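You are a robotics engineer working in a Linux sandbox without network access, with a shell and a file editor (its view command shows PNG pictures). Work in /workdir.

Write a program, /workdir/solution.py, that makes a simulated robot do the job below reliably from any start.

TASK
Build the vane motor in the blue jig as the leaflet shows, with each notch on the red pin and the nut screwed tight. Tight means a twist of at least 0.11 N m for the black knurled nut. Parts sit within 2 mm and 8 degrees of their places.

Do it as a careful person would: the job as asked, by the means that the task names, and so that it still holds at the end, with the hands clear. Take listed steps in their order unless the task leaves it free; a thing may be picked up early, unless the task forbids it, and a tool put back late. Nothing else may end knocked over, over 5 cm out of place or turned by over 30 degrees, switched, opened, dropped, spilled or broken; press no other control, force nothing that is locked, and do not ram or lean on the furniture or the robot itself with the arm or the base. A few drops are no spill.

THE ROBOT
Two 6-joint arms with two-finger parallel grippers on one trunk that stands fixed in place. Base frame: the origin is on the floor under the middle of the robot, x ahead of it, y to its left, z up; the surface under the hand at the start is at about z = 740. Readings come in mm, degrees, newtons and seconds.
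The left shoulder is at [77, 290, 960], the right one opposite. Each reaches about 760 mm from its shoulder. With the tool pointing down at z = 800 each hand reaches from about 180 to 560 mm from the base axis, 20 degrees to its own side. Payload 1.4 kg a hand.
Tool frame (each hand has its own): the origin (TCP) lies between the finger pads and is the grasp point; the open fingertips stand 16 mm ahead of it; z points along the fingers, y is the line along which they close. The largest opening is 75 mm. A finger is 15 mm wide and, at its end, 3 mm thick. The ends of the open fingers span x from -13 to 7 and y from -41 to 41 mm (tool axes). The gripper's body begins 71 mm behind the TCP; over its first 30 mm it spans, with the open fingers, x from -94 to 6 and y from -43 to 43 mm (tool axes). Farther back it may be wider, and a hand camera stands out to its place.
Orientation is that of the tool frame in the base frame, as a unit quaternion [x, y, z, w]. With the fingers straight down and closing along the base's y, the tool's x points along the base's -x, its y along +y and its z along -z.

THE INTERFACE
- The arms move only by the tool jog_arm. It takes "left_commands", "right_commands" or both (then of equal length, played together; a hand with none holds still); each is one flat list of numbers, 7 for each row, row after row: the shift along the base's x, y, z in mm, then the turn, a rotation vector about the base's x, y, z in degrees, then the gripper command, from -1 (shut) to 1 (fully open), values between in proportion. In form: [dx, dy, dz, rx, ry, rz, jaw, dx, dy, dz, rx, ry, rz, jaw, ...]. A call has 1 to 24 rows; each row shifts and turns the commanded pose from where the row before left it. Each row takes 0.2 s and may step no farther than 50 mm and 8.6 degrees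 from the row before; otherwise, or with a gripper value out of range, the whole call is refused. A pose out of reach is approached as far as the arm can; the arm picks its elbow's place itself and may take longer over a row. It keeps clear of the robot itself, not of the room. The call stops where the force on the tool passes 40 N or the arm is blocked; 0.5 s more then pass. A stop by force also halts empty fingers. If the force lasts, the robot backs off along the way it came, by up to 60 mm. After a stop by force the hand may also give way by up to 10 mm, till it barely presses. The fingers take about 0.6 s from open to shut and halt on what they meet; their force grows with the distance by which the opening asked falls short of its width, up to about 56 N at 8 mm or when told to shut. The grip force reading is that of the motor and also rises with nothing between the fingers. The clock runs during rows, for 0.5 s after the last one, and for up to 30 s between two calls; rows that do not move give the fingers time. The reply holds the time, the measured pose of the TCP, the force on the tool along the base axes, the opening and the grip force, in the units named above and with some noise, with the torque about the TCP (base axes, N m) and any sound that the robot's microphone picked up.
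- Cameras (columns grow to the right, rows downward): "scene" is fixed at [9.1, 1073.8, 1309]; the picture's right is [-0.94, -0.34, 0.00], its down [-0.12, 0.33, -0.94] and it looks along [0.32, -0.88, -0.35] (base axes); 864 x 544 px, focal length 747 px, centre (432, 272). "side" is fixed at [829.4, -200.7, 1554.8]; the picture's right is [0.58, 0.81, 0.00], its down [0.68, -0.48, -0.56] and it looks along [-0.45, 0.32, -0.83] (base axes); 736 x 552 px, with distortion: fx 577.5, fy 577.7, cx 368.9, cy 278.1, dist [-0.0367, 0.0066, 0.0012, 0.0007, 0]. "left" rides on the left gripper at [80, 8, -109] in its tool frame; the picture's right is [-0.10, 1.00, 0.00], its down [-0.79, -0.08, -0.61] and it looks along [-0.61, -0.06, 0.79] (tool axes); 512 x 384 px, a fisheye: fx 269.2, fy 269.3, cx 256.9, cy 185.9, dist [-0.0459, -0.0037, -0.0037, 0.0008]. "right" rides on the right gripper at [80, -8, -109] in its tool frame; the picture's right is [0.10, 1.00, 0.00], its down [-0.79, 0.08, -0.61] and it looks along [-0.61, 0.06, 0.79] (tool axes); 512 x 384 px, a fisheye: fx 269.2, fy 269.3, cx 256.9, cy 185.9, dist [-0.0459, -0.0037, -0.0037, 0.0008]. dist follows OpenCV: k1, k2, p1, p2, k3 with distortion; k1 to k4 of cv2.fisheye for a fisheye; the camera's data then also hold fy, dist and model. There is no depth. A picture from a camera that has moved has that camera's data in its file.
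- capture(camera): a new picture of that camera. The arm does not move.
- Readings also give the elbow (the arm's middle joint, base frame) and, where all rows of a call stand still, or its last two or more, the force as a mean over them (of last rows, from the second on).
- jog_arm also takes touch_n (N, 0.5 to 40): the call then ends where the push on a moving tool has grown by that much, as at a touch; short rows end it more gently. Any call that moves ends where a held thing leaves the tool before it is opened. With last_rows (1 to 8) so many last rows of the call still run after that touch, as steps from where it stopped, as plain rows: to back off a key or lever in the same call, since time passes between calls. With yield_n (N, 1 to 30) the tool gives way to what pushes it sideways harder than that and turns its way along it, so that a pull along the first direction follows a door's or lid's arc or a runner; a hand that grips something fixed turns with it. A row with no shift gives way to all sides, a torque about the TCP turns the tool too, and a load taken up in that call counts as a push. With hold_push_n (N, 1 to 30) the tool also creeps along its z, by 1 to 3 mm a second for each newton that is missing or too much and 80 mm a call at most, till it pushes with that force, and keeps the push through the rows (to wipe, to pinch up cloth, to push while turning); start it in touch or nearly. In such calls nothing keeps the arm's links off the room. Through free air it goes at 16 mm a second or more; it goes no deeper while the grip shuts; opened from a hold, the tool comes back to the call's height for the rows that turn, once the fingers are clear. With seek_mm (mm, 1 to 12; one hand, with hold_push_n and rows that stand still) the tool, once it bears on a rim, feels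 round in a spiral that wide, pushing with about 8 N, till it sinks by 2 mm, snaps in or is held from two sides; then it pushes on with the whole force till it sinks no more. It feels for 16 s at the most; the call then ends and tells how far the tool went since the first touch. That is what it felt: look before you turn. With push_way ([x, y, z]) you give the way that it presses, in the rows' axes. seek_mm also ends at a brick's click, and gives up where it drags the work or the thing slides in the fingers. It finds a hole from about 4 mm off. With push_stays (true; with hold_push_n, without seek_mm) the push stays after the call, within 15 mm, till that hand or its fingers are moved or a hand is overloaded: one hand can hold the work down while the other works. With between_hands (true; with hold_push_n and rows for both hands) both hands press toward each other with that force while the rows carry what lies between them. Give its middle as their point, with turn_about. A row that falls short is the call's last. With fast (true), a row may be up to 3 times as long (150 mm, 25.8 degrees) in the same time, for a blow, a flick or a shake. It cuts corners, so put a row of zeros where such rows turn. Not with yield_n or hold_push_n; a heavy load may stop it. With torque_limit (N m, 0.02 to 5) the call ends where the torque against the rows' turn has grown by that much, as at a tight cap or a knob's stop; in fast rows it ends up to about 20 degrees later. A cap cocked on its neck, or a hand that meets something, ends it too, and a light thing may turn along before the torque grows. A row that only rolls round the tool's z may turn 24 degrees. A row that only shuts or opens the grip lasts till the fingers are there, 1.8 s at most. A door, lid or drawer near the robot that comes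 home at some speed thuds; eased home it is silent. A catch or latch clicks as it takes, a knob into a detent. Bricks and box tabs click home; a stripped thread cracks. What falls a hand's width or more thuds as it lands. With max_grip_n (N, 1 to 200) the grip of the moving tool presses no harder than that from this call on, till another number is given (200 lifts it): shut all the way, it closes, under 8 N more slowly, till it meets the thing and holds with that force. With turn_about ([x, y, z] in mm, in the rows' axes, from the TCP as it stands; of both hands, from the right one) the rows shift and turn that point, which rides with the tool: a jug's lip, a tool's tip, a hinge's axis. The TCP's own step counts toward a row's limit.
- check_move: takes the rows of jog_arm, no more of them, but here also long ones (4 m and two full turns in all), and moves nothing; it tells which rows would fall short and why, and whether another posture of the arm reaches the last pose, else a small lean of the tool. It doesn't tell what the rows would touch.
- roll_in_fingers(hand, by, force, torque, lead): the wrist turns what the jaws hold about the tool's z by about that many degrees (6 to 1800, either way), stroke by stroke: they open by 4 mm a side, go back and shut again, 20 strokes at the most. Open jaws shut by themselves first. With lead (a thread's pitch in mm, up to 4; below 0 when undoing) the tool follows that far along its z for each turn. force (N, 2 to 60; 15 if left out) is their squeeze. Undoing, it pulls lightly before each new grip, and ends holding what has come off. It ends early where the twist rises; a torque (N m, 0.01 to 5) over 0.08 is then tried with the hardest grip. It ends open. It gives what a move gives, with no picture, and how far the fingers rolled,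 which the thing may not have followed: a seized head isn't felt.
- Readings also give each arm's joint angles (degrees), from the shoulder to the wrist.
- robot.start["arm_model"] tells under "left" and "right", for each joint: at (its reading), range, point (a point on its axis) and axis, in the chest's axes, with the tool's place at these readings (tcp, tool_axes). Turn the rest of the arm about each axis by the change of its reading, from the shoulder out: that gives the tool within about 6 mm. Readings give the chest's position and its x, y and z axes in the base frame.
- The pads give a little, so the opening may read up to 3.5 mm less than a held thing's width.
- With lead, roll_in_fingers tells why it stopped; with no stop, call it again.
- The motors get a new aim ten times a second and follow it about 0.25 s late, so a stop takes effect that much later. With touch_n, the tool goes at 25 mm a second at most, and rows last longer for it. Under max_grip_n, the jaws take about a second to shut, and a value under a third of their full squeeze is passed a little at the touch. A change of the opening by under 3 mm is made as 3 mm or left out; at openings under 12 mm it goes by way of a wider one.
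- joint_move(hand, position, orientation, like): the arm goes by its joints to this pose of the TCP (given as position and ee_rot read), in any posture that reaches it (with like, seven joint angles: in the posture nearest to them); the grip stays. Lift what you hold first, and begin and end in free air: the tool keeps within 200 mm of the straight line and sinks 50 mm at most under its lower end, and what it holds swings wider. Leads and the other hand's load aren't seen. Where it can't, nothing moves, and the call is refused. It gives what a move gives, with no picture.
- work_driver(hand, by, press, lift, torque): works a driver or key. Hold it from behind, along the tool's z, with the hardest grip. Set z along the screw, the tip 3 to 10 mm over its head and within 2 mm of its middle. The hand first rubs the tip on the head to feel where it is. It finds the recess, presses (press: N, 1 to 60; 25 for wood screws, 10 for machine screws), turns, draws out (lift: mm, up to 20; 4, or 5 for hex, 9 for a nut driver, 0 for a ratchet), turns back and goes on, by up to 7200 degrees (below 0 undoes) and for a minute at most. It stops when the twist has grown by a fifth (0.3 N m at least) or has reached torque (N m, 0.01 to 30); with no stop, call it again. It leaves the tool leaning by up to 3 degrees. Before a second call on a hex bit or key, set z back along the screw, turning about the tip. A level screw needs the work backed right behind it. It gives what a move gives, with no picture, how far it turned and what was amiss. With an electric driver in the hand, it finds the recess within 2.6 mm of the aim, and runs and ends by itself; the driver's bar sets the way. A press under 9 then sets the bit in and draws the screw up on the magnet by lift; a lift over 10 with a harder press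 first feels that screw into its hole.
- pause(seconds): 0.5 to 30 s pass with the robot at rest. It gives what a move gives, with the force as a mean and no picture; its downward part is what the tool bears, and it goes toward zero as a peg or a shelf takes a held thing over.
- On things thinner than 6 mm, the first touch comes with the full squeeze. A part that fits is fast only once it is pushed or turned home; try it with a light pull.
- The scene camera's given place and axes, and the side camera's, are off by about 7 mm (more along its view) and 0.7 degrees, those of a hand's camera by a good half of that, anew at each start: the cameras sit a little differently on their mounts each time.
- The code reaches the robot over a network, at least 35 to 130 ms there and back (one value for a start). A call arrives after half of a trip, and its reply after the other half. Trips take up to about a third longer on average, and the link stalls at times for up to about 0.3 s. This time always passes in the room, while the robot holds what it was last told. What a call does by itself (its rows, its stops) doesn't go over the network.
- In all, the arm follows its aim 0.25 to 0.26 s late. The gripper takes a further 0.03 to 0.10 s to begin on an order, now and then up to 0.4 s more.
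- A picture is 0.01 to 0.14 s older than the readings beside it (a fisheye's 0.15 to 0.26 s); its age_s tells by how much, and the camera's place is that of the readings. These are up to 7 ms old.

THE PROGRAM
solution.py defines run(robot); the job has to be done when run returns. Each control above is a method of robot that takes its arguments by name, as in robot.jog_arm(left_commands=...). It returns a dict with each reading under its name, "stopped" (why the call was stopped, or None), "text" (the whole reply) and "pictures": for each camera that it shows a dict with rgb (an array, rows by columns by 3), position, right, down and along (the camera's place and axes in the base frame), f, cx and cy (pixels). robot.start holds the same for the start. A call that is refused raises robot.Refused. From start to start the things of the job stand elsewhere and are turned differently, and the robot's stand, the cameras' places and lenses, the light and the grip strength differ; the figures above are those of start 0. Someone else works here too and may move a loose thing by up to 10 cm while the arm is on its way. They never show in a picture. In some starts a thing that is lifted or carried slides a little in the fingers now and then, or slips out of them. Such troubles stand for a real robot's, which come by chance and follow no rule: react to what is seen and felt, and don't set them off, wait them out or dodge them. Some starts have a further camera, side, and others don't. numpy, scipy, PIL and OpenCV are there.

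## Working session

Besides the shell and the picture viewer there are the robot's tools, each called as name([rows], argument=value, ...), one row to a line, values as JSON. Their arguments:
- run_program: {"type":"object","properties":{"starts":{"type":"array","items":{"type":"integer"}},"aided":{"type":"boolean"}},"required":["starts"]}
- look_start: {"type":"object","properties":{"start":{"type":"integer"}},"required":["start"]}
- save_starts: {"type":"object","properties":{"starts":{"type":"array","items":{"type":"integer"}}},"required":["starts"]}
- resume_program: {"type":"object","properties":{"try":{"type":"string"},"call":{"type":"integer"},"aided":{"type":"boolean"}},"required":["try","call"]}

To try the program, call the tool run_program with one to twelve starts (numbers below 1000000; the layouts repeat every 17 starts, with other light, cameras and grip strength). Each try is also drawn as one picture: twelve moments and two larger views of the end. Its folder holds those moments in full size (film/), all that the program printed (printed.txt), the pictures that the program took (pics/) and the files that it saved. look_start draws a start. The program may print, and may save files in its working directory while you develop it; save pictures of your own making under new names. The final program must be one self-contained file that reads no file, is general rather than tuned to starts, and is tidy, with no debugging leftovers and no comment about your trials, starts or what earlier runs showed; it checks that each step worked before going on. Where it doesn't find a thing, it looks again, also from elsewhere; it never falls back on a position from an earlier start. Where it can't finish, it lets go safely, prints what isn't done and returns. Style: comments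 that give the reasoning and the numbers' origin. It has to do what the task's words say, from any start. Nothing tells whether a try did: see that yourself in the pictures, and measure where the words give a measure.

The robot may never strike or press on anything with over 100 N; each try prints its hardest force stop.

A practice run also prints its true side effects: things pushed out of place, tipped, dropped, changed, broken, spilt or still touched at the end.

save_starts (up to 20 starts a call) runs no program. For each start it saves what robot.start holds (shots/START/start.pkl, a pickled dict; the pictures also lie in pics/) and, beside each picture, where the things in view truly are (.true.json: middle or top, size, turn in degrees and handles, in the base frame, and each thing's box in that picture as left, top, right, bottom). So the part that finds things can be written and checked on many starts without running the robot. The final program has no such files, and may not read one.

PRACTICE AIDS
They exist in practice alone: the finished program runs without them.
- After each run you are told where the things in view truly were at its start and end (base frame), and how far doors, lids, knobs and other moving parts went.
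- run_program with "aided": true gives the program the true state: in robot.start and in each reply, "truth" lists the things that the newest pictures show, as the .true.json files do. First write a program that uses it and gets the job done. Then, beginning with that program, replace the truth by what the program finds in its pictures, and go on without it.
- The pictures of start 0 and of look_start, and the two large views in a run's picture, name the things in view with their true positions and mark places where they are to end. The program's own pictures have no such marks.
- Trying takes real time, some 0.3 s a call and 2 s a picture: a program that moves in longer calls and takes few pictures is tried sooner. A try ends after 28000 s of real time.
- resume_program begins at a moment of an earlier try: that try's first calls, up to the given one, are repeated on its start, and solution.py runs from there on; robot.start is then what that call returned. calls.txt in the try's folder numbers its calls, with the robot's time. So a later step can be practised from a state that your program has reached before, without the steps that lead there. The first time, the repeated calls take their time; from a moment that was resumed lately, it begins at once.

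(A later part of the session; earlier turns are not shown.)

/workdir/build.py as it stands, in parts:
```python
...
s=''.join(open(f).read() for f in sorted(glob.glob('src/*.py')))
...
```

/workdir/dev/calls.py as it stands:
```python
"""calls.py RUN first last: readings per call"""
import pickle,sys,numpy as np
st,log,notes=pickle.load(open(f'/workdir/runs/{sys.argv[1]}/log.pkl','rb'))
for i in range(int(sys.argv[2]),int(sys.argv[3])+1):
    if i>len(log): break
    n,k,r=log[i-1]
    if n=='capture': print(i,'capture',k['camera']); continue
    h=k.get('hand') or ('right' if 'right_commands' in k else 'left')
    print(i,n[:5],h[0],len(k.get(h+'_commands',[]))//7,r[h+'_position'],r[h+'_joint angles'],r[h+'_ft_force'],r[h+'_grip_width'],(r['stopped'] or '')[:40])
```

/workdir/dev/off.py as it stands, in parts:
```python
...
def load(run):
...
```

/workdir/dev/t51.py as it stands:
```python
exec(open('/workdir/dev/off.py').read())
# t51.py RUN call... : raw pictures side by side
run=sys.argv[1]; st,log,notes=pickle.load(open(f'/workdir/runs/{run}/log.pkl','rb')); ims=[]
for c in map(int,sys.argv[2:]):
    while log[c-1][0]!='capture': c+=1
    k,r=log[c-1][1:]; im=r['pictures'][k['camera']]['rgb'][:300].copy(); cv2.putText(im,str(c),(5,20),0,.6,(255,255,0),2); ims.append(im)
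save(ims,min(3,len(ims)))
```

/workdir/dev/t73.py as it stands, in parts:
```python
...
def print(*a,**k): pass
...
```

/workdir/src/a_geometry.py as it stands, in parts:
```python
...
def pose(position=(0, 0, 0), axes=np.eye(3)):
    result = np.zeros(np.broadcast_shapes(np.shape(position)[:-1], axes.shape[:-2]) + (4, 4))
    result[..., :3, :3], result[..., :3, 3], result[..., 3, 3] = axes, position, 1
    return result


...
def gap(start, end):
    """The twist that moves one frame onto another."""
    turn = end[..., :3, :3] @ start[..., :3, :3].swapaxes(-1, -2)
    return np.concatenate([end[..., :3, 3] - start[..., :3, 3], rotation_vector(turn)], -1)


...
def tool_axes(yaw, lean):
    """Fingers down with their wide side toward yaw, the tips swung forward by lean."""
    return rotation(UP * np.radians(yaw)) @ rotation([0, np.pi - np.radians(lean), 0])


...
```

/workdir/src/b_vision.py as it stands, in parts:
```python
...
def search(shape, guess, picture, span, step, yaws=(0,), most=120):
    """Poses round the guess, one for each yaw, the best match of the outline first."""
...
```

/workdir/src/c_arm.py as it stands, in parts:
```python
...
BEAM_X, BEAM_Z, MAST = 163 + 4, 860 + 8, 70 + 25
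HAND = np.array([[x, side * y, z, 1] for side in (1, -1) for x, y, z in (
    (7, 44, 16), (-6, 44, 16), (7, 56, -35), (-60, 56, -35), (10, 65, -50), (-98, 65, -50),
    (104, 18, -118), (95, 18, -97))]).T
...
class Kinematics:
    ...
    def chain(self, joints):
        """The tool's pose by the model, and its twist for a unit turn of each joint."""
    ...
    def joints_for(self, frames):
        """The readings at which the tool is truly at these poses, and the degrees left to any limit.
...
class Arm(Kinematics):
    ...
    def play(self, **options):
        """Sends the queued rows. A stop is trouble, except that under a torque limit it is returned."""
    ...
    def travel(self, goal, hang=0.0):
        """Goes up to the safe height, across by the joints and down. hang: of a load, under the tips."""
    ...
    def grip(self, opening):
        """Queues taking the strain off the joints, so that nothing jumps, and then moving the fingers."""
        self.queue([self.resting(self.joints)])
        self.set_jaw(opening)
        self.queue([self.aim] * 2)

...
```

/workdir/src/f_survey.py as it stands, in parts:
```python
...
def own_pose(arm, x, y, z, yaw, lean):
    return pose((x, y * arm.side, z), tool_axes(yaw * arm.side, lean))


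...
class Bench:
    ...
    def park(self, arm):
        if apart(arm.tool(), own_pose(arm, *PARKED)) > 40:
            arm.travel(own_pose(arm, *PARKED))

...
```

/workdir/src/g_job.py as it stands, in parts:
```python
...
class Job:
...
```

View /workdir/runs/035_start230/film.png

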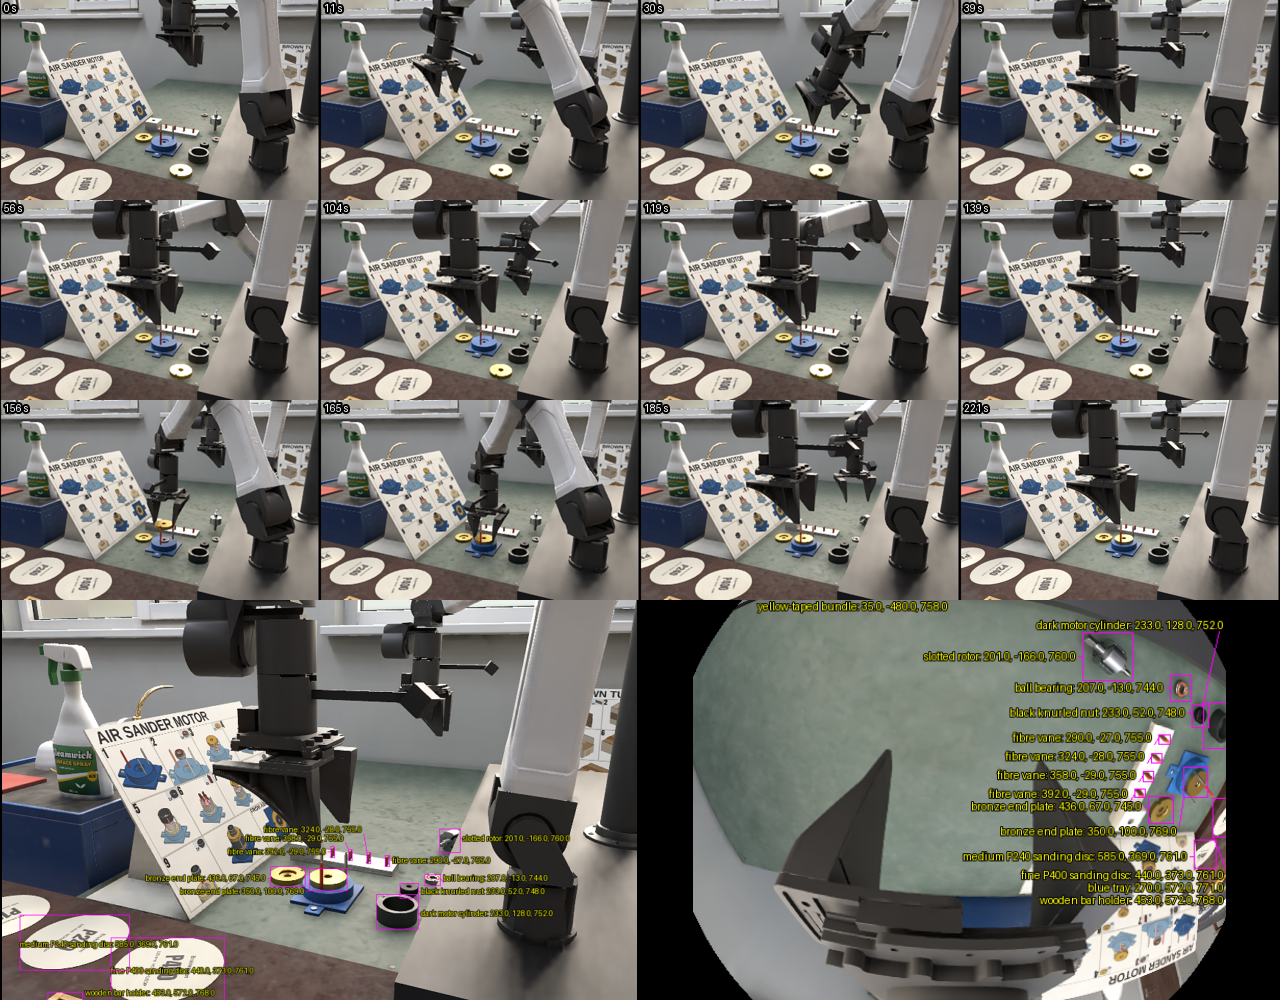

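```bash
cd /workdir && python3 dev/calls.py 035_start230 36 91 | cut -c1-170; python3 - <<'E'
import pickle
st,log,notes=pickle.load(open('/workdir/runs/035_start230/log.pkl','rb'))
for i,(n,k,r) in enumerate(log):
    for t in r.get('truth',[]) or []:
        if 'rotor' in t['name']: print(i+1,t['centre'],t['yaw'],t['tilt'])
    if 'heard' in r.get('text','') or 'thud' in r.get('text','') or 'sound' in r.get('text',''): print(i+1,[l for l in r['text'].split('\n') if 'sound' in l or 'thud' in l])
E
```

```text
36 capture right
37 jog_a r 23 [295.5, -234.1, 856.8] [15.2, 3.5, 0.0, 129.4, 39.6, 92.2, 10.4] [1.4, 1.1, 0.4] 75.0 
38 capture right
39 jog_a r 9 [295.0, -234.0, 773.8] [15.3, 16.4, 0.0, 138.0, 17.7, 92.2, 10.6] [1.0, 1.0, 0.7] 42.0 
40 capture right
41 jog_a r 8 [295.8, -233.7, 755.5] [15.3, 20.5, 0.0, 138.7, 13.1, 92.3, 10.8] [-4.1, 0.2, 18.3] 41.9 
42 capture right
43 jog_a r 5 [295.7, -235.6, 768.2] [14.8, 17.6, 0.0, 138.3, 16.2, 92.2, 10.8] [0.5, 0.2, -2.2] 42.0 
44 jog_a r 5 [294.7, -234.3, 758.4] [15.2, 19.9, 0.0, 138.6, 14.1, 92.1, 10.6] [0.7, -0.1, 1.3] 42.0 
45 jog_a r 3 [295.1, -235.0, 758.5] [15.0, 19.9, 0.0, 138.6, 14.1, 92.1, 10.6] [-0.2, -0.2, 0.1] 26.7 
46 capture right
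47 jog_a r 22 [353.0, 101.1, 857.0] [55.6, 58.5, 0.0, 44.5, 69.2, 85.7, -38.7] [-0.3, 0.3, 1.6] 26.7 
48 joint r 0 [353.0, 100.5, 855.5] [55.6, 58.5, 0.0, 44.8, 68.9, 85.8, -38.6] [-3.0, -5.7, -1.0] 26.7 
49 capture right
50 pause l 0 [258.7, 326.2, 946.6] [-7.6, -6.7, 0.0, 118.3, 67.2, 87.8, -8.1] [1.1, 0.0, -1.2] 75.0 
51 capture right
52 jog_a r 9 [348.0, 99.5, 797.1] [56.0, 60.8, 0.0, 53.8, 58.7, 85.8, -38.6] [0.9, 0.9, 0.5] 26.7 
53 capture right
54 jog_a r 7 [347.0, 100.7, 786.6] [55.9, 62.0, 0.0, 53.8, 57.8, 85.2, -38.6] [-0.6, -0.3, 1.5] 26.7 
55 jog_a r 4 [348.7, 100.7, 785.3] [55.7, 62.0, 0.0, 54.2, 57.0, 84.9, -38.7] [1.8, 3.6, 2.0] 26.7 
56 capture right
57 jog_a r 9 [347.2, 98.8, 808.1] [55.7, 60.2, 0.0, 52.4, 61.0, 85.0, -38.7] [0.4, 0.1, -1.6] 35.8 
58 jog_a r 3 [346.8, 98.6, 807.7] [55.8, 60.3, 0.0, 52.4, 61.1, 85.0, -38.7] [0.5, -0.7, 0.1] 74.7 
59 capture right
60 jog_a r 24 [258.9, -337.0, 953.2] [-8.3, -5.5, 0.0, 115.9, 69.4, 91.0, -6.7] [2.8, 0.0, 0.7] 74.7 
61 jog_a l 19 [252.9, 209.7, 852.4] [33.7, -2.5, 0.0, 137.0, 44.1, 87.5, -62.6] [-0.1, 0.8, 1.8] 75.0 
62 capture left
63 jog_a l 9 [250.7, 212.2, 771.3] [33.6, 11.7, 0.0, 146.3, 20.6, 87.6, -64.3] [-0.1, 0.2, 2.2] 72.0 
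64 capture left
65 jog_a l 5 [252.4, 211.2, 757.1] [33.5, 15.8, 0.0, 146.4, 16.6, 87.5, -63.9] [-1.4, 0.6, 1.8] 72.0 
66 jog_a l 3 [252.5, 211.0, 757.3] [33.5, 15.7, 0.0, 146.4, 16.7, 87.5, -64.0] [-2.1, 0.6, -0.8] 57.3 
67 capture left
68 jog_a l 15 [347.0, 95.6, 838.0] [39.6, 28.4, 0.0, 101.7, 48.0, 87.2, -49.9] [-2.4, 0.6, -0.3] 57.3 
69 capture left
70 jog_a l 5 [347.9, 94.4, 828.7] [39.6, 29.5, 0.0, 102.2, 46.4, 86.9, -50.3] [-0.5, -0.6, -0.5] 57.3 
71 capture left
72 jog_a l 7 [345.4, 96.0, 816.3] [39.7, 31.7, 0.0, 102.2, 45.9, 87.1, -50.1] [-1.7, 1.9, -0.7] 57.3 
73 jog_a l 5 [345.7, 95.8, 801.7] [39.7, 32.2, 0.0, 105.1, 40.9, 87.1, -50.1] [1.3, -1.2, -1.1] 57.3 
74 jog_a l 6 [346.7, 95.9, 787.9] [39.6, 33.9, 0.0, 105.9, 38.2, 87.1, -50.1] [0.4, -0.9, 0.5] 57.3 
75 jog_a l 5 [345.5, 94.9, 780.9] [39.9, 34.7, 0.0, 106.6, 36.7, 87.2, -50.1] [0.5, -0.5, 3.7] 57.3 
76 jog_a l 4 [346.7, 96.4, 780.8] [39.5, 34.7, 0.0, 106.6, 36.7, 87.1, -50.2] [-3.0, 1.6, 1.4] 57.3 
77 capture left
78 jog_a l 9 [347.0, 96.0, 804.7] [39.6, 31.8, 0.0, 104.9, 41.4, 87.1, -50.2] [0.0, -0.9, -1.4] 66.3 
79 jog_a l 3 [346.7, 96.2, 804.6] [39.6, 31.8, 0.0, 104.9, 41.4, 87.1, -50.2] [-1.0, -0.8, -0.3] 75.0 
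80 capture left
81 jog_a l 18 [222.9, -104.5, 857.7] [62.3, 44.3, 0.0, 71.4, 62.3, 87.2, 54.6] [-1.1, 3.7, 0.5] 75.0 
82 capture left
83 jog_a l 7 [224.2, -102.6, 885.9] [62.1, 43.2, 0.0, 66.8, 68.3, 87.3, 54.5] [-0.9, 0.4, -1.5] 75.0 
84 jog_a l 22 [262.2, 327.2, 949.4] [-7.7, -6.3, 0.0, 117.2, 67.6, 87.7, -8.5] [2.8, -1.4, 2.5] 75.0 
85 jog_a r 15 [226.2, -80.8, 870.1] [44.1, 3.6, 0.0, 126.8, 50.2, 90.2, 105.8] [0.5, -1.0, 2.1] 74.7 
86 capture right
87 jog_a r 20 [211.1, -106.6, 870.8] [51.2, 9.3, 0.0, 120.2, 50.7, 90.9, 8.1] [-0.6, -2.5, -0.4] 74.7 
88 capture right
89 jog_a r 18 [258.4, -147.3, 871.3] [38.1, 1.2, 0.0, 127.6, 53.1, 76.0, -95.4] [1.1, 1.3, 0.3] 74.7 
90 capture right
91 jog_a r 23 [256.8, -335.0, 952.5] [-7.7, -5.7, 0.0, 116.3, 69.6, 91.1, -6.1] [-0.5, 1.0, -1.0] 74.7 
1 [228.0, -102.0, 778.0] -169.0 0
2 [228.0, -102.0, 778.0] -169.0 0
3 [228.0, -102.0, 778.0] -169.0 0
4 [228.0, -102.0, 778.0] -169.0 0
5 [228.0, -102.0, 778.0] -169.0 0
6 [228.0, -102.0, 778.0] -169.0 0
7 [228.0, -102.0, 778.0] -169.0 0
8 [228.0, -102.0, 778.0] -169.0 0
9 [228.0, -102.0, 778.0] -169.0 0
10 [228.0, -102.0, 778.0] -169.0 0
11 [228.0, -102.0, 778.0] -169.0 0
12 [228.0, -102.0, 778.0] -169.0 0
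13 [228.0, -102.0, 778.0] -169.0 0
14 [228.0, -102.0, 778.0] -169.0 0
15 [228.0, -102.0, 778.0] -169.0 0
16 [228.0, -102.0, 778.0] -169.0 0
17 [228.0, -102.0, 778.0] -169.0 0
18 [228.0, -102.0, 778.0] -169.0 0
19 [228.0, -102.0, 778.0] -169.0 0
20 [228.0, -102.0, 778.0] -169.0 0
21 [228.0, -102.0, 778.0] -169.0 0
22 [228.0, -102.0, 778.0] -169.0 0
23 [228.0, -102.0, 778.0] -169.0 0
24 [228.0, -102.0, 778.0] -169.0 0
25 [228.0, -102.0, 778.0] -169.0 0
26 [228.0, -102.0, 778.0] -169.0 0
27 [228.0, -102.0, 778.0] -169.0 0
28 [228.0, -102.0, 778.0] -169.0 0
29 [228.0, -102.0, 778.0] -169.0 0
30 [228.0, -102.0, 778.0] -169.0 0
31 [228.0, -102.0, 778.0] -169.0 0
32 [228.0, -102.0, 778.0] -169.0 0
33 [228.0, -102.0, 778.0] -169.0 0
34 [228.0, -102.0, 778.0] -169.0 0
35 [228.0, -102.0, 778.0] -169.0 0
36 [228.0, -102.0, 778.0] -169.0 0
37 [228.0, -102.0, 778.0] -169.0 0
38 [228.0, -102.0, 778.0] -169.0 0
39 [228.0, -102.0, 778.0] -169.0 0
40 [228.0, -102.0, 778.0] -169.0 0
41 [228.0, -102.0, 778.0] -169.0 0
42 [228.0, -102.0, 778.0] -169.0 0
43 [228.0, -102.0, 778.0] -169.0 0
44 [228.0, -102.0, 778.0] -169.0 0
45 [228.0, -102.0, 778.0] -169.0 0
46 [228.0, -102.0, 778.0] -169.0 0
47 [228.0, -102.0, 778.0] -169.0 0
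48 [228.0, -102.0, 778.0] -169.0 0
49 [228.0, -102.0, 778.0] -169.0 0
50 [228.0, -102.0, 778.0] -169.0 0
51 [228.0, -102.0, 778.0] -169.0 0
52 [228.0, -102.0, 778.0] -169.0 0
53 [228.0, -102.0, 778.0] -169.0 0
54 [228.0, -102.0, 778.0] -169.0 0
55 [228.0, -102.0, 778.0] -169.0 0
56 [228.0, -102.0, 778.0] -169.0 0
57 [228.0, -102.0, 778.0] -169.0 0
58 [228.0, -102.0, 778.0] -169.0 0
59 [228.0, -102.0, 778.0] -169.0 0
60 [228.0, -102.0, 778.0] -169.0 0
61 [228.0, -102.0, 778.0] -169.0 0
62 [228.0, -102.0, 778.0] -169.0 0
63 [228.0, -102.0, 778.0] -169.0 0
64 [228.0, -102.0, 778.0] -169.0 0
65 [228.0, -102.0, 778.0] -169.0 0
66 [228.0, -102.0, 778.0] -169.0 0
67 [228.0, -102.0, 778.0] -169.0 0
68 [228.0, -102.0, 778.0] -169.0 0
69 [228.0, -102.0, 778.0] -169.0 0
70 [228.0, -102.0, 778.0] -169.0 0
71 [228.0, -102.0, 778.0] -169.0 0
72 [228.0, -102.0, 778.0] -169.0 0
73 [228.0, -102.0, 778.0] -169.0 0
74 [228.0, -102.0, 778.0] -169.0 0
75 [228.0, -102.0, 778.0] -169.0 0
76 [228.0, -102.0, 778.0] -169.0 0
77 [228.0, -102.0, 778.0] -169.0 0
78 [228.0, -102.0, 778.0] -169.0 0
79 [228.0, -102.0, 778.0] -169.0 0
80 [228.0, -102.0, 778.0] -169.0 0
81 [201.0, -166.0, 760.0] 157.0 90
82 [201.0, -166.0, 760.0] 157.0 90
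83 [201.0, -166.0, 760.0] 157.0 90
84 [201.0, -166.0, 760.0] 157.0 90
85 [201.0, -166.0, 760.0] 157.0 90
86 [201.0, -166.0, 760.0] 157.0 90
87 [201.0, -166.0, 760.0] 157.0 90
88 [201.0, -166.0, 760.0] 157.0 90
89 [201.0, -166.0, 760.0] 157.0 90
90 [201.0, -166.0, 760.0] 157.0 90
91 [201.0, -166.0, 760.0] 157.0 90
```

```bash
cd /workdir && ls runs | tr '\n' ' ' | cut -c1-3000; echo; grep -n "" runs/035_start232/trace.txt | sed -n '/== upper plate/,$p' | head -90 | cut -c1-200
```

```text
002_start0 003_start0 003_start5 004_start0 004_start5 005_start0 006_start0 006_start1 006_start10 006_start12 006_start2 006_start4 007_start0 007_start5 008_start0 009_start0 010_start0 011_start0 012_start0 013_start0 014_start5 015_start102 015_start103 015_start104 015_start105 015_start106 015_start107 015_start108 015_start109 015_start110 016_start111 016_start112 016_start113 016_start114 016_start115 016_start116 016_start117 016_start118 017_start0 017_start5 018_start0 018_start5 019_start0 019_start5 020_start0 020_start5 021_start0 021_start5 022_start5 023_start5 024_start5 025_start119 025_start122 025_start124 025_start129 026_start137 026_start138 026_start140 026_start143 026_start147 026_start149 027_start147 028_start154 028_start157 028_start159 028_start161 029_start162 029_start165 029_start167 029_start168 029_start174 029_start176 030_start169 030_start170 030_start175 030_start177 030_start178 030_start180 030_start182 030_start191 031_start182 032_start200 032_start201 032_start202 032_start203 032_start204 032_start205 032_start206 032_start207 032_start208 032_start209 032_start210 032_start211 033_start204 034_start212 034_start213 034_start214 034_start215 034_start216 034_start217 034_start218 034_start219 034_start220 034_start221 034_start222 034_start223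 035_start224 035_start225 035_start226 035_start227 035_start228 035_start229 035_start230 035_start231 035_start232 035_start233 035_start234 035_start238 

227:== upper plate call 247 left (0, 1.0) cost 0.1 at [506. 128.] to [458.  -7. 798.] yaws [-96, 77]
228:   drift 0.3 48
229:   check bearing 160 0.93 [ 0.7  1.3 -1.1  0.  -0.  -0. ] z 738.9 notch 0.92
230:   notch 0.0 0.45 before 1.0
231:   check upper plate 154 0.92 [ 0.6  0.8 -1.7 -0.   0.1 -1. ] z 738.3 notch 0.57
232:   notch 0.0 0.63 before -0.3
233:   check upper plate 241 0.87 [-0.3 -1.1  0.5  0.   0.1  0.3] z 738.8 notch 0.7
234:   at [ 0.6 -0.5 -0.2] [ 0.3 -0.   0. ]
235:   gripped 57.2 49.6
236:   held 216 0.81 [-1.4 -0.1 -0.7 -0.   0.2  0.2] total [-1.2 -0.1 -0.7  0.  -0.1  0.2]  0.81
237:   notch 0.0 0.61 before -0.0
238:!! STOP call 257 stopped in row 24 (left hand): the held thing left the tool; the comma []
239:Trying again, because the left arm fell short: stopped in row 24 (left hand): the held thing left the tool; the commanded pose is now the measured one.
240:!! the left arm fell short: stopped in row 24 (left hand): the held thing left the tool; the commanded pose is now the measured one
241:   notch -118.5 0.35 before -0.0
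242:   notch -33.5 0.07 before -0.0
243:     upper plate [532.  76.] 0.69 [(0.61, -118), (0.47, 0)]  0.73
244:   notch 132.5 0.22 before -0.2
245:   notch 104.5 0.22 before 0.0
246:     upper plate [257.5 202. ] 0.12 [(0.28, 0), (0.55, 0)]  0.03
247:== upper plate call 266 left (16, 2.333333333333333) cost 4.6 at [532.  74.] to [352.   4. 740.] yaws [-34, -54]
248:   check bearing 145 0.25 [-14.5   9.5  -0.7   0.    0.   -0. ] z 738.3 notch 0.1
249:   notch 0.5 0.61 before -0.2
250:   check upper plate 192 0.45 [ 0.8 -2.4  2.  -0.3 -0.   0.7] z 742.0 notch 0.57
251:Trying again, because the upper plate is not where it was.
252:!! the upper plate is not where it was
253:   notch -111.0 0.64 before -0.0
254:   notch -117.5 0.4 before 0.0
255:     upper plate [533.5  74.5] 0.71 [(0.53, -111), (0.59, -118)]  0.76
256:== upper plate call 279 left (30, 3.5) cost 4.6 at [534.  74.] to [458.  -7. 798.] yaws [-66, 23]
257:   check bearing 172 0.19 [-16.   10.8  -0.4   0.    0.    0. ] z 738.5 notch 0.04
258:   notch -115.0 0.44 before -0.0
259:   check upper plate 230 0.46 [  -2.4    2.3    2.9   -0.2   -0.8 -115. ] z 742.9 notch 0.0
260:Trying again, because the upper plate is not where it was.
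261:!! the upper plate is not where it was
262:   notch -112.0 0.68 before -0.0
263:   notch -118.0 0.45 before -0.5
264:     upper plate [533.5  74.5] 0.71 [(0.53, -112), (0.57, -117)]  0.75
265:== upper plate call 290 right (36, 4.0) cost 5.8 at [534.  74.] to [458.  -7. 798.] yaws [6, 95]
266:   check bearing 161 0.27 [-13.8  13.9  -0.4  -0.    0.    0. ] z 738.5 notch 0.19
267:   notch -111.5 0.56 before -0.4
268:   check upper plate 236 0.39 [   2.     2.6   -1.6   -0.4   -0.3 -111.1] z 738.4 notch 0.14
269:Trying again, because the upper plate is not where it was.
270:!! the upper plate is not where it was
271:   notch -111.0 0.65 before 0.3
272:   notch -117.5 0.35 before -0.8
273:     upper plate [533.5  74.5] 0.71 [(0.5, -111), (0.56, -117)]  0.74
274:== upper plate call 305 left (30, 3.5) cost 8.6 at [534.  74.] to [458.  -7. 798.] yaws [-66, 23]
275:   check bearing 169 0.25 [-15.7  10.4  -0.6   0.    0.    0. ] z 738.3 notch 0.08
276:   notch -114.0 0.28 before -0.0
277:   check upper plate 231 0.39 [  -2.     1.9    1.6   -0.2   -0.6 -114. ] z 741.6 notch 0.0
278:Trying again, because the upper plate is not where it was.
279:!! the upper plate is not where it was
280:   notch -111.0 0.69 before 1.1
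281:   notch -118.0 0.46 before 0.0
282:     upper plate [533.5  74.5] 0.7 [(0.55, -112), (0.49, -118)]  0.72
283:== upper plate call 316 left (16, 2.333333333333333) cost 8.6 at [534.  74.] to [352.   4. 740.] yaws [-30, -150]
284:   check bearing 156 0.24 [-13.5  11.2   0.    0.    0.    0. ] z 739.0 notch 0.02
285:   notch -114.5 0.64 before 0.0
286:   check upper plate 195 0.52 [  -0.4    0.5    2.7   -0.    -0.7 -114.5] z 742.7 notch 0.0
287:Trying again, because the upper plate is not where it was.
288:!! the upper plate is not where it was
289:   notch -111.5 0.66 before -0.0
290:   notch -117.5 0.42 before 0.0
291:     upper plate [533.5  74.5] 0.71 [(0.54, -111), (0.52, -118)]  0.75
292:== upper plate call 329 right (36, 4.0) cost 9.8 at [534.  74.] to [458.  -7. 798.] yaws [6, 95]
293:   drift 0.6 40
294:   check bearing 139 0.31 [-11.7  15.6  -0.6  -0.    0.1  -0. ] z 738.4 notch 0.19
295:   notch -110.5 0.55 before 0.6
296:   check upper plate 236 0.4 [   1.9    2.5   -1.4   -0.3   -0.3 -111.2] z 738.6 notch 0.29
297:Trying again, because the upper plate is not where it was.
298:!! the upper plate is not where it was
299:   notch -111.0 0.64 before 0.4
300:   notch -117.0 0.28 before -0.0
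301:     upper plate [533.5  74.5] 0.71 [(0.54, -111), (0.49, -117)]  0.73
302:== upper plate call 346 left (30, 3.5) cost 12.6 at [534.  74.] to [458.  -7. 798.] yaws [-66, 23]
303:   check bearing 170 0.23 [-15.9  10.5  -0.7   0.1   0.    0. ] z 738.2 notch 0.09
304:   notch -114.0 0.42 before 0.2
305:   check upper plate 231 0.4 [  -2.5    2.6    2.9   -0.3   -0.8 -114.2] z 742.9 notch 0.11
306:Trying again, because the upper plate is not where it was.
307:!! the upper plate is not where it was
308:   drift 0.4 46
309:   notch -112.5 0.65 before -0.6
310:   notch -117.0 0.46 before 0.3
311:     upper plate [533.5  74.5] 0.72 [(0.52, -112), (0.55, -117)]  0.76
312:== upper plate call 357 left (16, 2.333333333333333) cost 12.6 at [534.  74.] to [352.   4. 740.] yaws [-30, -150]
313:   check bearing 165 0.31 [-14.6  11.8   0.1   0.   -0.   -0. ] z 739.0 notch 0.11
314:   notch -115.5 0.66 before -0.9
315:   check upper plate 194 0.55 [  -1.1    1.     3.9   -0.    -0.6 -114.6] z 743.9 notch 0.0
316:== upper plate call 361 left (0, 1.0) cost 0.8 at [532.  76.] to [458.  -7. 798.] yaws [-133, 71]
```

```bash
cd /workdir && python3 dev/t51.py 035_start232 254 256 259 262 266 268 && python3 dev/calls.py 035_start232 247 268 | cut -c1-170
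```

```text
247 capture left
248 jog_a l 19 [500.4, 139.1, 857.9] [25.4, 57.3, 0.0, 47.9, 78.0, 90.7, -71.5] [1.2, -0.6, 0.3] 75.0 
249 capture left
250 pause l 0 [500.4, 139.1, 857.8] [25.4, 57.3, 0.0, 47.9, 78.0, 90.7, -71.5] [0.4, -0.5, 0.5] 75.0 
251 capture left
252 jog_a l 9 [501.0, 139.9, 776.7] [25.3, 61.1, 0.0, 59.3, 62.6, 90.6, -72.7] [0.9, -0.8, 1.0] 72.0 
253 capture left
254 jog_a l 6 [498.9, 139.0, 759.5] [25.5, 62.6, 0.0, 60.4, 60.3, 90.6, -72.2] [-0.3, 0.2, 1.2] 72.0 
255 jog_a l 3 [498.9, 139.3, 759.7] [25.5, 62.6, 0.0, 60.3, 60.3, 90.6, -72.3] [0.5, 0.0, 0.4] 57.2 
256 capture left
257 jog_a l 24 [440.4, 23.0, 867.1] [30.8, 54.3, 0.0, 51.2, 76.5, 89.9, 77.3] [-0.8, 0.9, 0.0] 0.0 stopped in row 24 (left hand): the held 
258 joint l 0 [441.2, 23.7, 866.6] [30.7, 54.4, 0.0, 51.1, 76.6, 89.9, 77.5] [-4.7, 2.8, -1.2] 0.0 
259 jog_a l 9 [439.9, 24.5, 891.4] [30.7, 55.4, 0.0, 43.6, 83.8, 89.9, 77.5] [-3.9, 2.4, -2.0] 65.8 
260 jog_a l 24 [498.7, 157.0, 870.1] [23.6, 48.2, 0.0, 61.5, 73.4, 90.4, -95.9] [5.6, -2.8, 0.7] 74.8 
261 jog_a l 3 [499.9, 157.5, 869.9] [23.5, 48.3, 0.0, 61.4, 73.5, 90.4, -97.3] [2.5, -1.6, -0.1] 74.8 
262 capture left
263 jog_a l 20 [389.2, 161.0, 865.5] [24.5, 10.4, 0.0, 121.7, 21.6, 95.5, 7.4] [2.3, -0.7, -0.3] 74.8 
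264 capture left
265 jog_a l 20 [504.6, 122.9, 868.7] [16.7, 51.5, 0.0, 55.8, 76.0, 90.2, 105.9] [-4.0, 0.7, -0.1] 74.8 
266 capture left
267 jog_a l 22 [524.0, 91.1, 856.9] [24.4, 58.9, 0.0, 43.8, 64.5, 87.8, -10.2] [3.3, -1.5, 0.2] 74.8 
268 capture left
```

View /workdir/pics/f.png

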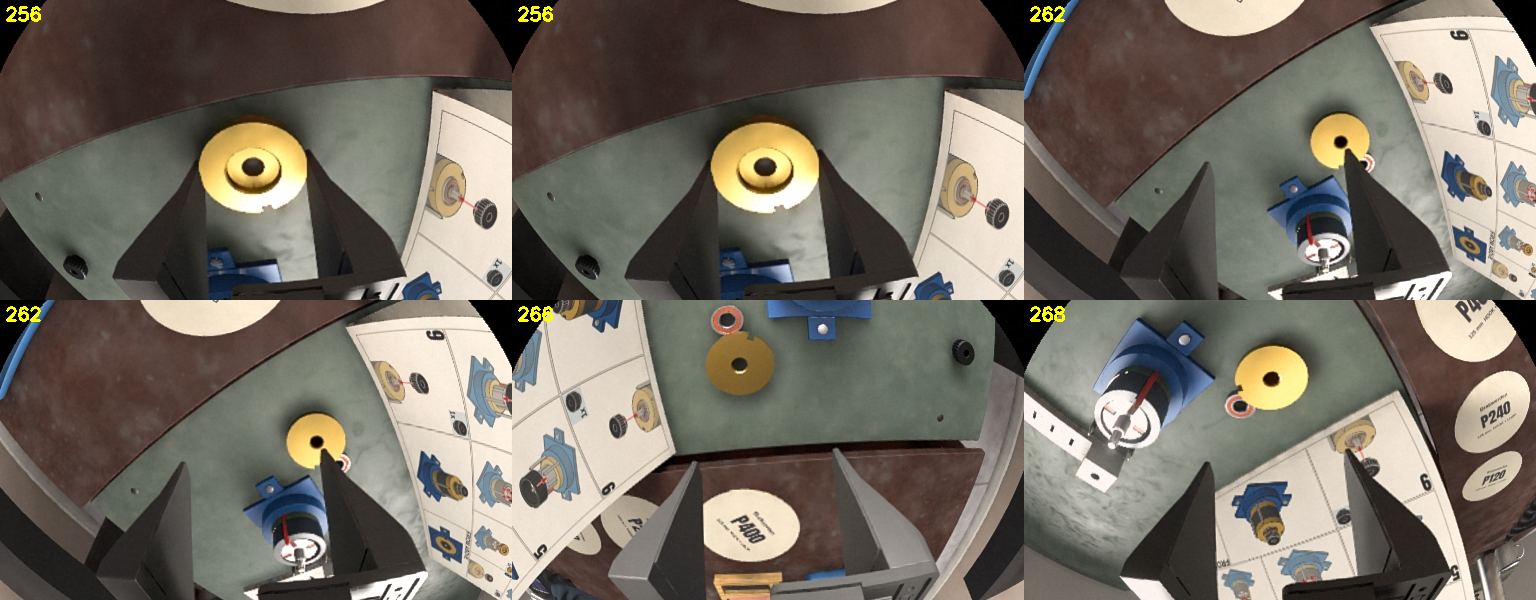

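```bash
cd /workdir && cat > dev/t70.py <<'E'
# events: jumps of things in the truth that happen while no hand holds them
import pickle,glob,sys,numpy as np,re,os
for d in sorted(glob.glob('/workdir/runs/0[23]*_start*')):
    run=d.split('/')[-1]
    if int(run[:3])<25 or not os.path.exists(d+'/log.pkl'): continue
    try: st,log,notes=pickle.load(open(d+'/log.pkl','rb'))
    except Exception as e: print(run,'?'); continue
    known={}; out=[]
    for i,(n,k,r) in enumerate(log):
        if 'left the tool' in (r.get('stopped') or '') and 'torque_limit' not in k: out.append(f'@{i+1} slip w{log[i-2][2].get("left_grip_width") if "left_commands" in k else log[i-2][2].get("right_grip_width")}')
        for t in r.get('truth') or []:
            if any(w in t['name'] for w in('rotor','nut','bearing','plate','cylinder','vane','holder')) and 'bar' not in t['name']:
                if t['centre'][2]<765 and 8<t.get('tilt',0)<172 and (t['name'],'t') not in known and n=='capture':
                    known[t['name'],'t']=1; out.append(f"@{i+1} TILT {t['name']} {t['centre']} {t['tilt']}")
    tr=open(d+'/trace.txt').read() if os.path.exists(d+'/trace.txt') else ''
    lost=re.findall(r'!! the ([a-z ]+) is not where',tr)
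    print(run,'L',int(run.split('start')[1])%17,lost[:3],out,flush=True)
    del st,log,notes
E
timeout 560 python3 dev/t70.py
```

```text
025_start119 L 0 ['upper plate'] ['@240 slip w57.0']
025_start122 L 3 [] ['@223 slip w26.7']
025_start124 L 5 [] []
025_start129 L 10 [] []
026_start137 L 1 ['rotor', 'rotor', 'rotor'] ['@88 TILT slotted rotor [554.0, -98.0, 760.0] 90']
026_start138 L 2 [] []
026_start140 L 4 ['cylinder'] []
026_start143 L 7 ['upper plate'] ['@134 slip w57.1']
026_start147 L 11 ['bearing', 'bearing', 'bearing'] []
026_start149 L 13 ['lower plate'] []
027_start147 L 11 [] []
028_start154 L 1 [] []
028_start157 L 4 [] []
028_start159 L 6 ['upper plate', 'upper plate'] []
028_start161 L 8 [] []
029_start162 L 9 [] []
029_start165 L 12 [] ['@378 slip w49.8']
029_start167 L 14 [] []
029_start168 L 15 ['upper plate'] ['@178 TILT fibre vane [477.0, -21.0, 756.0] 9']
029_start174 L 4 [] ['@15 TILT slotted rotor [253.0, 196.0, 760.0] 90']
029_start176 L 6 ['bearing'] []
030_start169 L 16 ['bearing'] ['@293 slip w57.3']
030_start170 L 0 ['lower plate'] ['@112 slip w57.0', '@358 slip w25.4']
030_start175 L 5 [] []
030_start177 L 7 [] []
030_start178 L 8 [] []
030_start180 L 10 [] []
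030_start182 L 12 ['rotor'] ['@79 TILT slotted rotor [430.0, -216.0, 760.0] 90']
030_start191 L 4 [] []
031_start182 L 12 ['rotor', 'bearing'] ['@3 TILT slotted rotor [430.0, -216.0, 760.0] 90']
032_start200 L 13 [] []
032_start201 L 14 [] []
032_start202 L 15 [] []
032_start203 L 16 ['nut'] []
032_start204 L 0 ['lower plate'] ['@75 slip w57.2', '@358 slip w25.4']
032_start205 L 1 [] []
032_start206 L 2 [] ['@382 slip w57.1']
032_start207 L 3 [] []
032_start208 L 4 [] []
032_start209 L 5 ['cylinder'] []
032_start210 L 6 [] []
032_start211 L 7 [] []
033_start204 L 0 [] ['@43 TILT black knurled nut [354.0, -52.0, 753.0] 90']
034_start212 L 8 [] []
034_start213 L 9 ['rotor'] ['@79 TILT slotted rotor [187.0, -37.0, 760.0] 90']
034_start214 L 10 [] []
034_start215 L 11 [] []
034_start216 L 12 [] []
034_start217 L 13 [] []
034_start218 L 14 [] []
034_start219 L 15 ['bearing'] []
034_start220 L 16 [] []
034_start221 L 0 [] ['@97 slip w57.4']
034_start222 L 1 [] []
034_start223 L 2 ['upper plate'] []
035_start224 L 3 [] []
035_start225 L 4 ['rotor', 'rotor'] ['@15 TILT slotted rotor [263.0, 179.0, 760.0] 90']
035_start226 L 5 [] []
035_start227 L 6 [] ['@264 slip w57.4']
035_start228 L 7 [] []
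035_start229 L 8 [] []
035_start230 L 9 ['rotor'] ['@82 TILT slotted rotor [201.0, -166.0, 760.0] 90']
035_start231 L 10 [] ['@149 slip w57.1']
035_start232 L 11 ['upper plate', 'upper plate', 'upper plate'] ['@257 slip w57.2']
035_start233 L 12 [] []
035_start234 L 13 [] []
035_start238 L 0 ['bearing', 'nut'] []
```

```bash
cd /workdir && cat build.py && ls dev | tr '\n' ' ' && cat $(ls -t dev/x*.py | head -1) && grep -l check_move dev/*.py
```

```text
"""build.py [final | RUN CALL] [extra=file]: joins src/*.py into solution.py"""
import sys,glob,base64,zlib,re
args=[a for a in sys.argv[1:] if '=' not in a]; extra=[a.split('=')[1] for a in sys.argv[1:] if a.startswith('extra=')]
s=''.join(open(f).read() for f in sorted(glob.glob('src/*.py')))
if args==['final']:
    s=''.join(l for l in s.splitlines(True) if not l.rstrip().endswith('# DEBUG')).replace(' if not RESUME else resumed(robot)','')
    s=re.sub(r'\n{4,}','\n\n\n',s)
else:
    s=s.replace('print(','_say(').replace("_say(f'Not done","_tell(f'Not done")
    s+='\nRESUME=%r\n'%((int(args[1]),base64.b64encode(zlib.compress(open(f'runs/{args[0]}/ck_{args[1]}.pkl','rb').read()))) if args else None,)
    s+="_F=[]\ndef _say(*a,**k):\n    if not _F: _F.append(open('trace.txt','w'))\n    print(*a,file=_F[0],flush=True,**k)\ndef _tell(*a): _say(*a); print(*a)\n"
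    s+=''.join(open(f).read().replace('print(','_say(') for f in extra)+open('dev/wrap.py').read()
open('solution.py','w').write(s); compile(s,'solution.py','exec')
acc.py calls.py dims.pkl ed.py eng.py exp1.py exp2.py exp3.py expbase.py g_s0.pkl g_s5.pkl geo.py geoW.pkl kin.py layouts.pkl mk.sh mock.py moves.py notch.pkl notched.pkl off.py ov.py p1.py p2.py p3.py p4.py p5.py plan.py sfm.py sfm_s0.pkl sfm_s5.pkl slides.py st.py sum.py t1.py t10.py t11.py t12.py t13.py t14.py t15.py t16.py t17.py t18.py t2.py t20.py t21.py t22.py t23.py t24.py t25.py t26.py t27.py t28.py t29.py t3.py t30.py t31.py t32.py t33.py t34.py t35.py t36.py t37.py t38.py t39.py t4.py t40.py t41.py t42.py t43.py t44.py t45.py t46.py t47.py t48.py t49.py t5.py t50.py t51.py t52.py t53.py t54.py t55.py t56.py t57.py t58.py t59.py t6.py t60.py t61.py t62.py t63.py t64.py t7.py t70.py t71.py t72.py t73.py t74.py t75.py t76.py t8.py t9.py v1.py wrap.py x1.py x2.py x3.py x4.py x5.py x6.py x7.py x8.py 
def run(robot):
    job=Job(robot); a=job.arms[0]; job.bench.call(a)
    a.travel(own_pose(a,450,100,860,0,10))
    for elbow in (28,22,34,42):
        d=elbow-28
        q=np.radians([21,67.5-0.6*d,28+d,83.5-0.4*d,90,110])
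        a.follow([np.radians([21,50,55,75,90,110])]); a.follow([q]); print('elbow',elbow)
        for k in range(7):
            p=a.look(); print(k,a.reply['clock'],np.degrees(a.joints).round(1),a.reply['left_position'],a.reply['left_ft_force'],np.round(p.lens['position'],1))
            if k<4: a.note(robot.pause(seconds=0.5))
            else: a.queue([a.aim]*3); a.play()
dev/x4.py
```

```bash
cd /workdir && cat dev/x4.py dev/wrap.py; cat dev/mk.sh; wc -l dev/mock.py
```

```text
def run(robot):
    job=Job(robot); B=job.bench
    B.park(job.arms[1]); A=job.arms[0]; A.travel(own_pose(A,330,200,900,0,0))
    first=True
    for z in (760,860):
      for y in (-50,30,110,200,290):
        for yaw in range(-135,136,45):
            for lean in (0,16,30):
                xs=[];path=[]
                for x in range(330,140,-10):
                    q=A.joints_for(pose((x,y,z),tool_axes(yaw,lean)),1)
                    if q is None:
                        if xs: break
                        continue
                    xs.append(x);path.append(q)
                if not xs: continue
                path=[A.aim+(path[0]-A.aim)*k/6 for k in range(1,6)]+path
                rows=[];last=A.chain(A.aim)[0]
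                for q in path:
                    f=A.chain(q)[0]; s=gap(last,f); last=f; rows+=[*s[:3],*np.degrees(s[3:]),1.0]
                r=robot.check_move(left_commands=np.array(rows).tolist())
                if first: print({k:v for k,v in r.items()}); first=False
                print(z,y,yaw,lean,xs[0],xs[-1],r['text'][:300].replace('\n',' | '))
                LOG.notes.append((z,y,yaw,lean,xs,path,r['text']))


# ======== practice wrapper ========
import pickle as _pk, traceback as _tb, time as _time, io as _io
np.set_printoptions(suppress=True,linewidth=200)
class _Log:
    def __init__(s,robot): s.r=robot; s.start=robot.start; s.Refused=robot.Refused; s.log=[]; s.notes=[]; s.base=0; s.start0=robot.start
    def __getattr__(s,name):
        f=getattr(s.r,name)
        def g(**k):
            r=f(**k); s.log.append((name,k,r)); return r
        return g
def _named(): return {k:v for k,v in globals().items() if isinstance(v,Shape) or (isinstance(v,type) and v.__module__==Shape.__module__)}
class _P(_pk.Pickler):
    def persistent_id(s,o):
        if o is LOG: return 'LOG'
        if isinstance(o,(Shape,type)): return next((k for k,v in _named().items() if v is o),None)
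    def reducer_override(s,o):
        import copyreg
        if type(o) in _named().values() and not isinstance(o,Shape): return (copyreg._reconstructor,(type(o),object,None),o.__dict__)
        return NotImplemented
class _U(_pk.Unpickler):
    def persistent_load(s,k): return globals()[k]
def checkpoint(job):
    with open('ck_%d.pkl'%(LOG.base+len(LOG.log)),'wb') as f: _P(f).dump((job,LOG.start0))
def resumed(robot):
    import base64,zlib
    job,LOG.start0=_U(_io.BytesIO(zlib.decompress(base64.b64decode(RESUME[1])))).load(); LOG.base=RESUME[0]
    return job
_run=run
def run(robot):
    global LOG
    LOG=_Log(robot); t=_time.process_time()
    LOG.start0={k:({c:{a:b for a,b in p.items() if a!='rgb'} for c,p in v.items()} if k=='pictures' else v) for k,v in robot.start.items()}
    try: _run(LOG)
    except BaseException: _tb.print_exc()
    print('calls',len(LOG.log),'cpu %.0f'%(_time.process_time()-t))
    _pk.dump((LOG.start0,LOG.log,LOG.notes),open('log.pkl','wb'))
#!/bin/bash
# mk.sh "args1" "args2" ...
export OMP_NUM_THREADS=1 OPENBLAS_NUM_THREADS=1
i=0; for a in "$@"; do i=$((i+1)); echo "timeout 560 python3 -u /workdir/dev/mock.py $a > /tmp/m$i.txt 2>&1"; done | xargs -P2 -I{} bash -c "{}"
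i=0; for a in "$@"; do i=$((i+1)); echo "#### $a"; grep -A40 Traceback /tmp/m$i.txt | grep -v MOCK | tail -7; grep -E '^==|MOCK|Not done|^!!' /tmp/m$i.txt | cut -c1-${W:-60} | sed 's/ call 1//; s/ at \[.*//' ; done
134 dev/mock.py
```

```bash
cd /workdir && cat > dev/x9.py <<'E'
def run(robot):
    import re
    global BEAM_X
    job=Job(robot); B=job.bench; BEAM_X=0
    B.park(job.arms[0]); A=job.arms[1]; A.travel(own_pose(A,300,120,900,0,0))
    for opening in (75,37):
      A.grip(opening); A.play()
      for z in (785,):
        for yaw in (0,25,45,70,90,135):
            for lean in (0,-30):
              for jaw in (75,37):
                xs=list(range(245,155,-5)); path=[A.joints_for(pose((x,-120,z),tool_axes(yaw,lean)))[0] for x in xs]
                path=[A.aim+(path[0]-A.aim)*k/6 for k in range(1,6)]+path
                rows=[];last=A.chain(A.aim)[0]
                for q in path:
                    f=A.chain(q)[0]; s=gap(last,f); last=f; rows+=[*s[:3],*np.degrees(s[3:]),jaw/37.5-1]
                r=robot.check_move(right_commands=np.array(rows).tolist())
                m=re.search(r'[Rr]ows? (\d+)',r['text'])
                k=int(m[1])-1 if m else None
                P=A.chain(path[k])[0]@HAND if k is not None else None
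                print('open',opening,'row jaw',jaw,'yaw',yaw,'lean',lean,'first bad x',xs[k-5] if k is not None and k>=5 else k,None if P is None else np.where(P[2]<868,P[0],999).reshape(2,-1).min(0).round(),r['text'][:110].replace('\n',' | '))
E
python3 build.py extra=dev/x9.py
```

```text
(no output)
```

run_program(starts=[0], aided=true)

```text
start 0: the program ran to its end; ended at 13 s after 52 calls; force stops 0; side effects: none; picture: runs/036_start0/film.png
truly, at the start (base frame, mm): ball bearing middle [503.0, -141.0, 744.0], turned -51.0 degrees; bronze end plate middle [451.0, 224.0, 745.0], turned -91.0 degrees; ball bearing middle [331.0, -7.0, 744.0], turned 112.0 degrees; bronze end plate middle [552.0, 177.0, 745.0], turned -141.0 degrees; dark motor cylinder middle [399.0, 74.0, 752.0], turned 69.0 degrees; slotted rotor middle [322.0, 137.0, 778.0], turned -178.0 degrees; fibre vane middle [543.0, -56.0, 755.0], turned -102.0 degrees; fibre vane middle [510.0, -49.0, 755.0], turned -102.0 degrees; fibre vane middle [477.0, -42.0, 755.0], turned -102.0 degrees; fibre vane middle [443.0, -35.0, 755.0], turned -102.0 degrees; black knurled nut middle [581.0, -177.0, 748.0], turned 7.0 degrees; nylon parts holder middle [522.0, -52.0, 756.0], turned 78.0 degrees; yellow-taped bundle middle [185.0, -480.0, 758.0], turned -179.0 degrees; fine P400 sanding disc middle [590.0, 373.0, 761.0], turned 115.0 degrees; red-taped bundle middle [115.0, -480.0, 758.0], turned -180.0 degrees
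truly, at the end (base frame, mm): ball bearing middle [503.0, -141.0, 744.0], turned -51.0 degrees; bronze end plate middle [451.0, 224.0, 745.0], turned -91.0 degrees; ball bearing middle [331.0, -7.0, 744.0], turned 112.0 degrees; bronze end plate middle [552.0, 177.0, 745.0], turned -141.0 degrees; dark motor cylinder middle [399.0, 74.0, 752.0], turned 69.0 degrees; slotted rotor middle [322.0, 137.0, 778.0], turned -178.0 degrees; fibre vane middle [543.0, -56.0, 755.0], turned -102.0 degrees; fibre vane middle [510.0, -49.0, 755.0], turned -102.0 degrees; fibre vane middle [477.0, -42.0, 755.0], turned -102.0 degrees; fibre vane middle [443.0, -35.0, 755.0], turned -102.0 degrees; black knurled nut middle [581.0, -177.0, 748.0], turned 7.0 degrees; nylon parts holder middle [522.0, -52.0, 756.0], turned 78.0 degrees; blue tray middle [420.0, 572.0, 771.0], turned -90.0 degrees; fine P400 sanding disc middle [590.0, 373.0, 761.0], turned 115.0 degrees; yellow-taped bundle middle [185.0, -480.0, 758.0], turned -179.0 degrees; red-taped bundle middle [115.0, -480.0, 758.0], turned -180.0 degrees
calls 52 cpu 2
```

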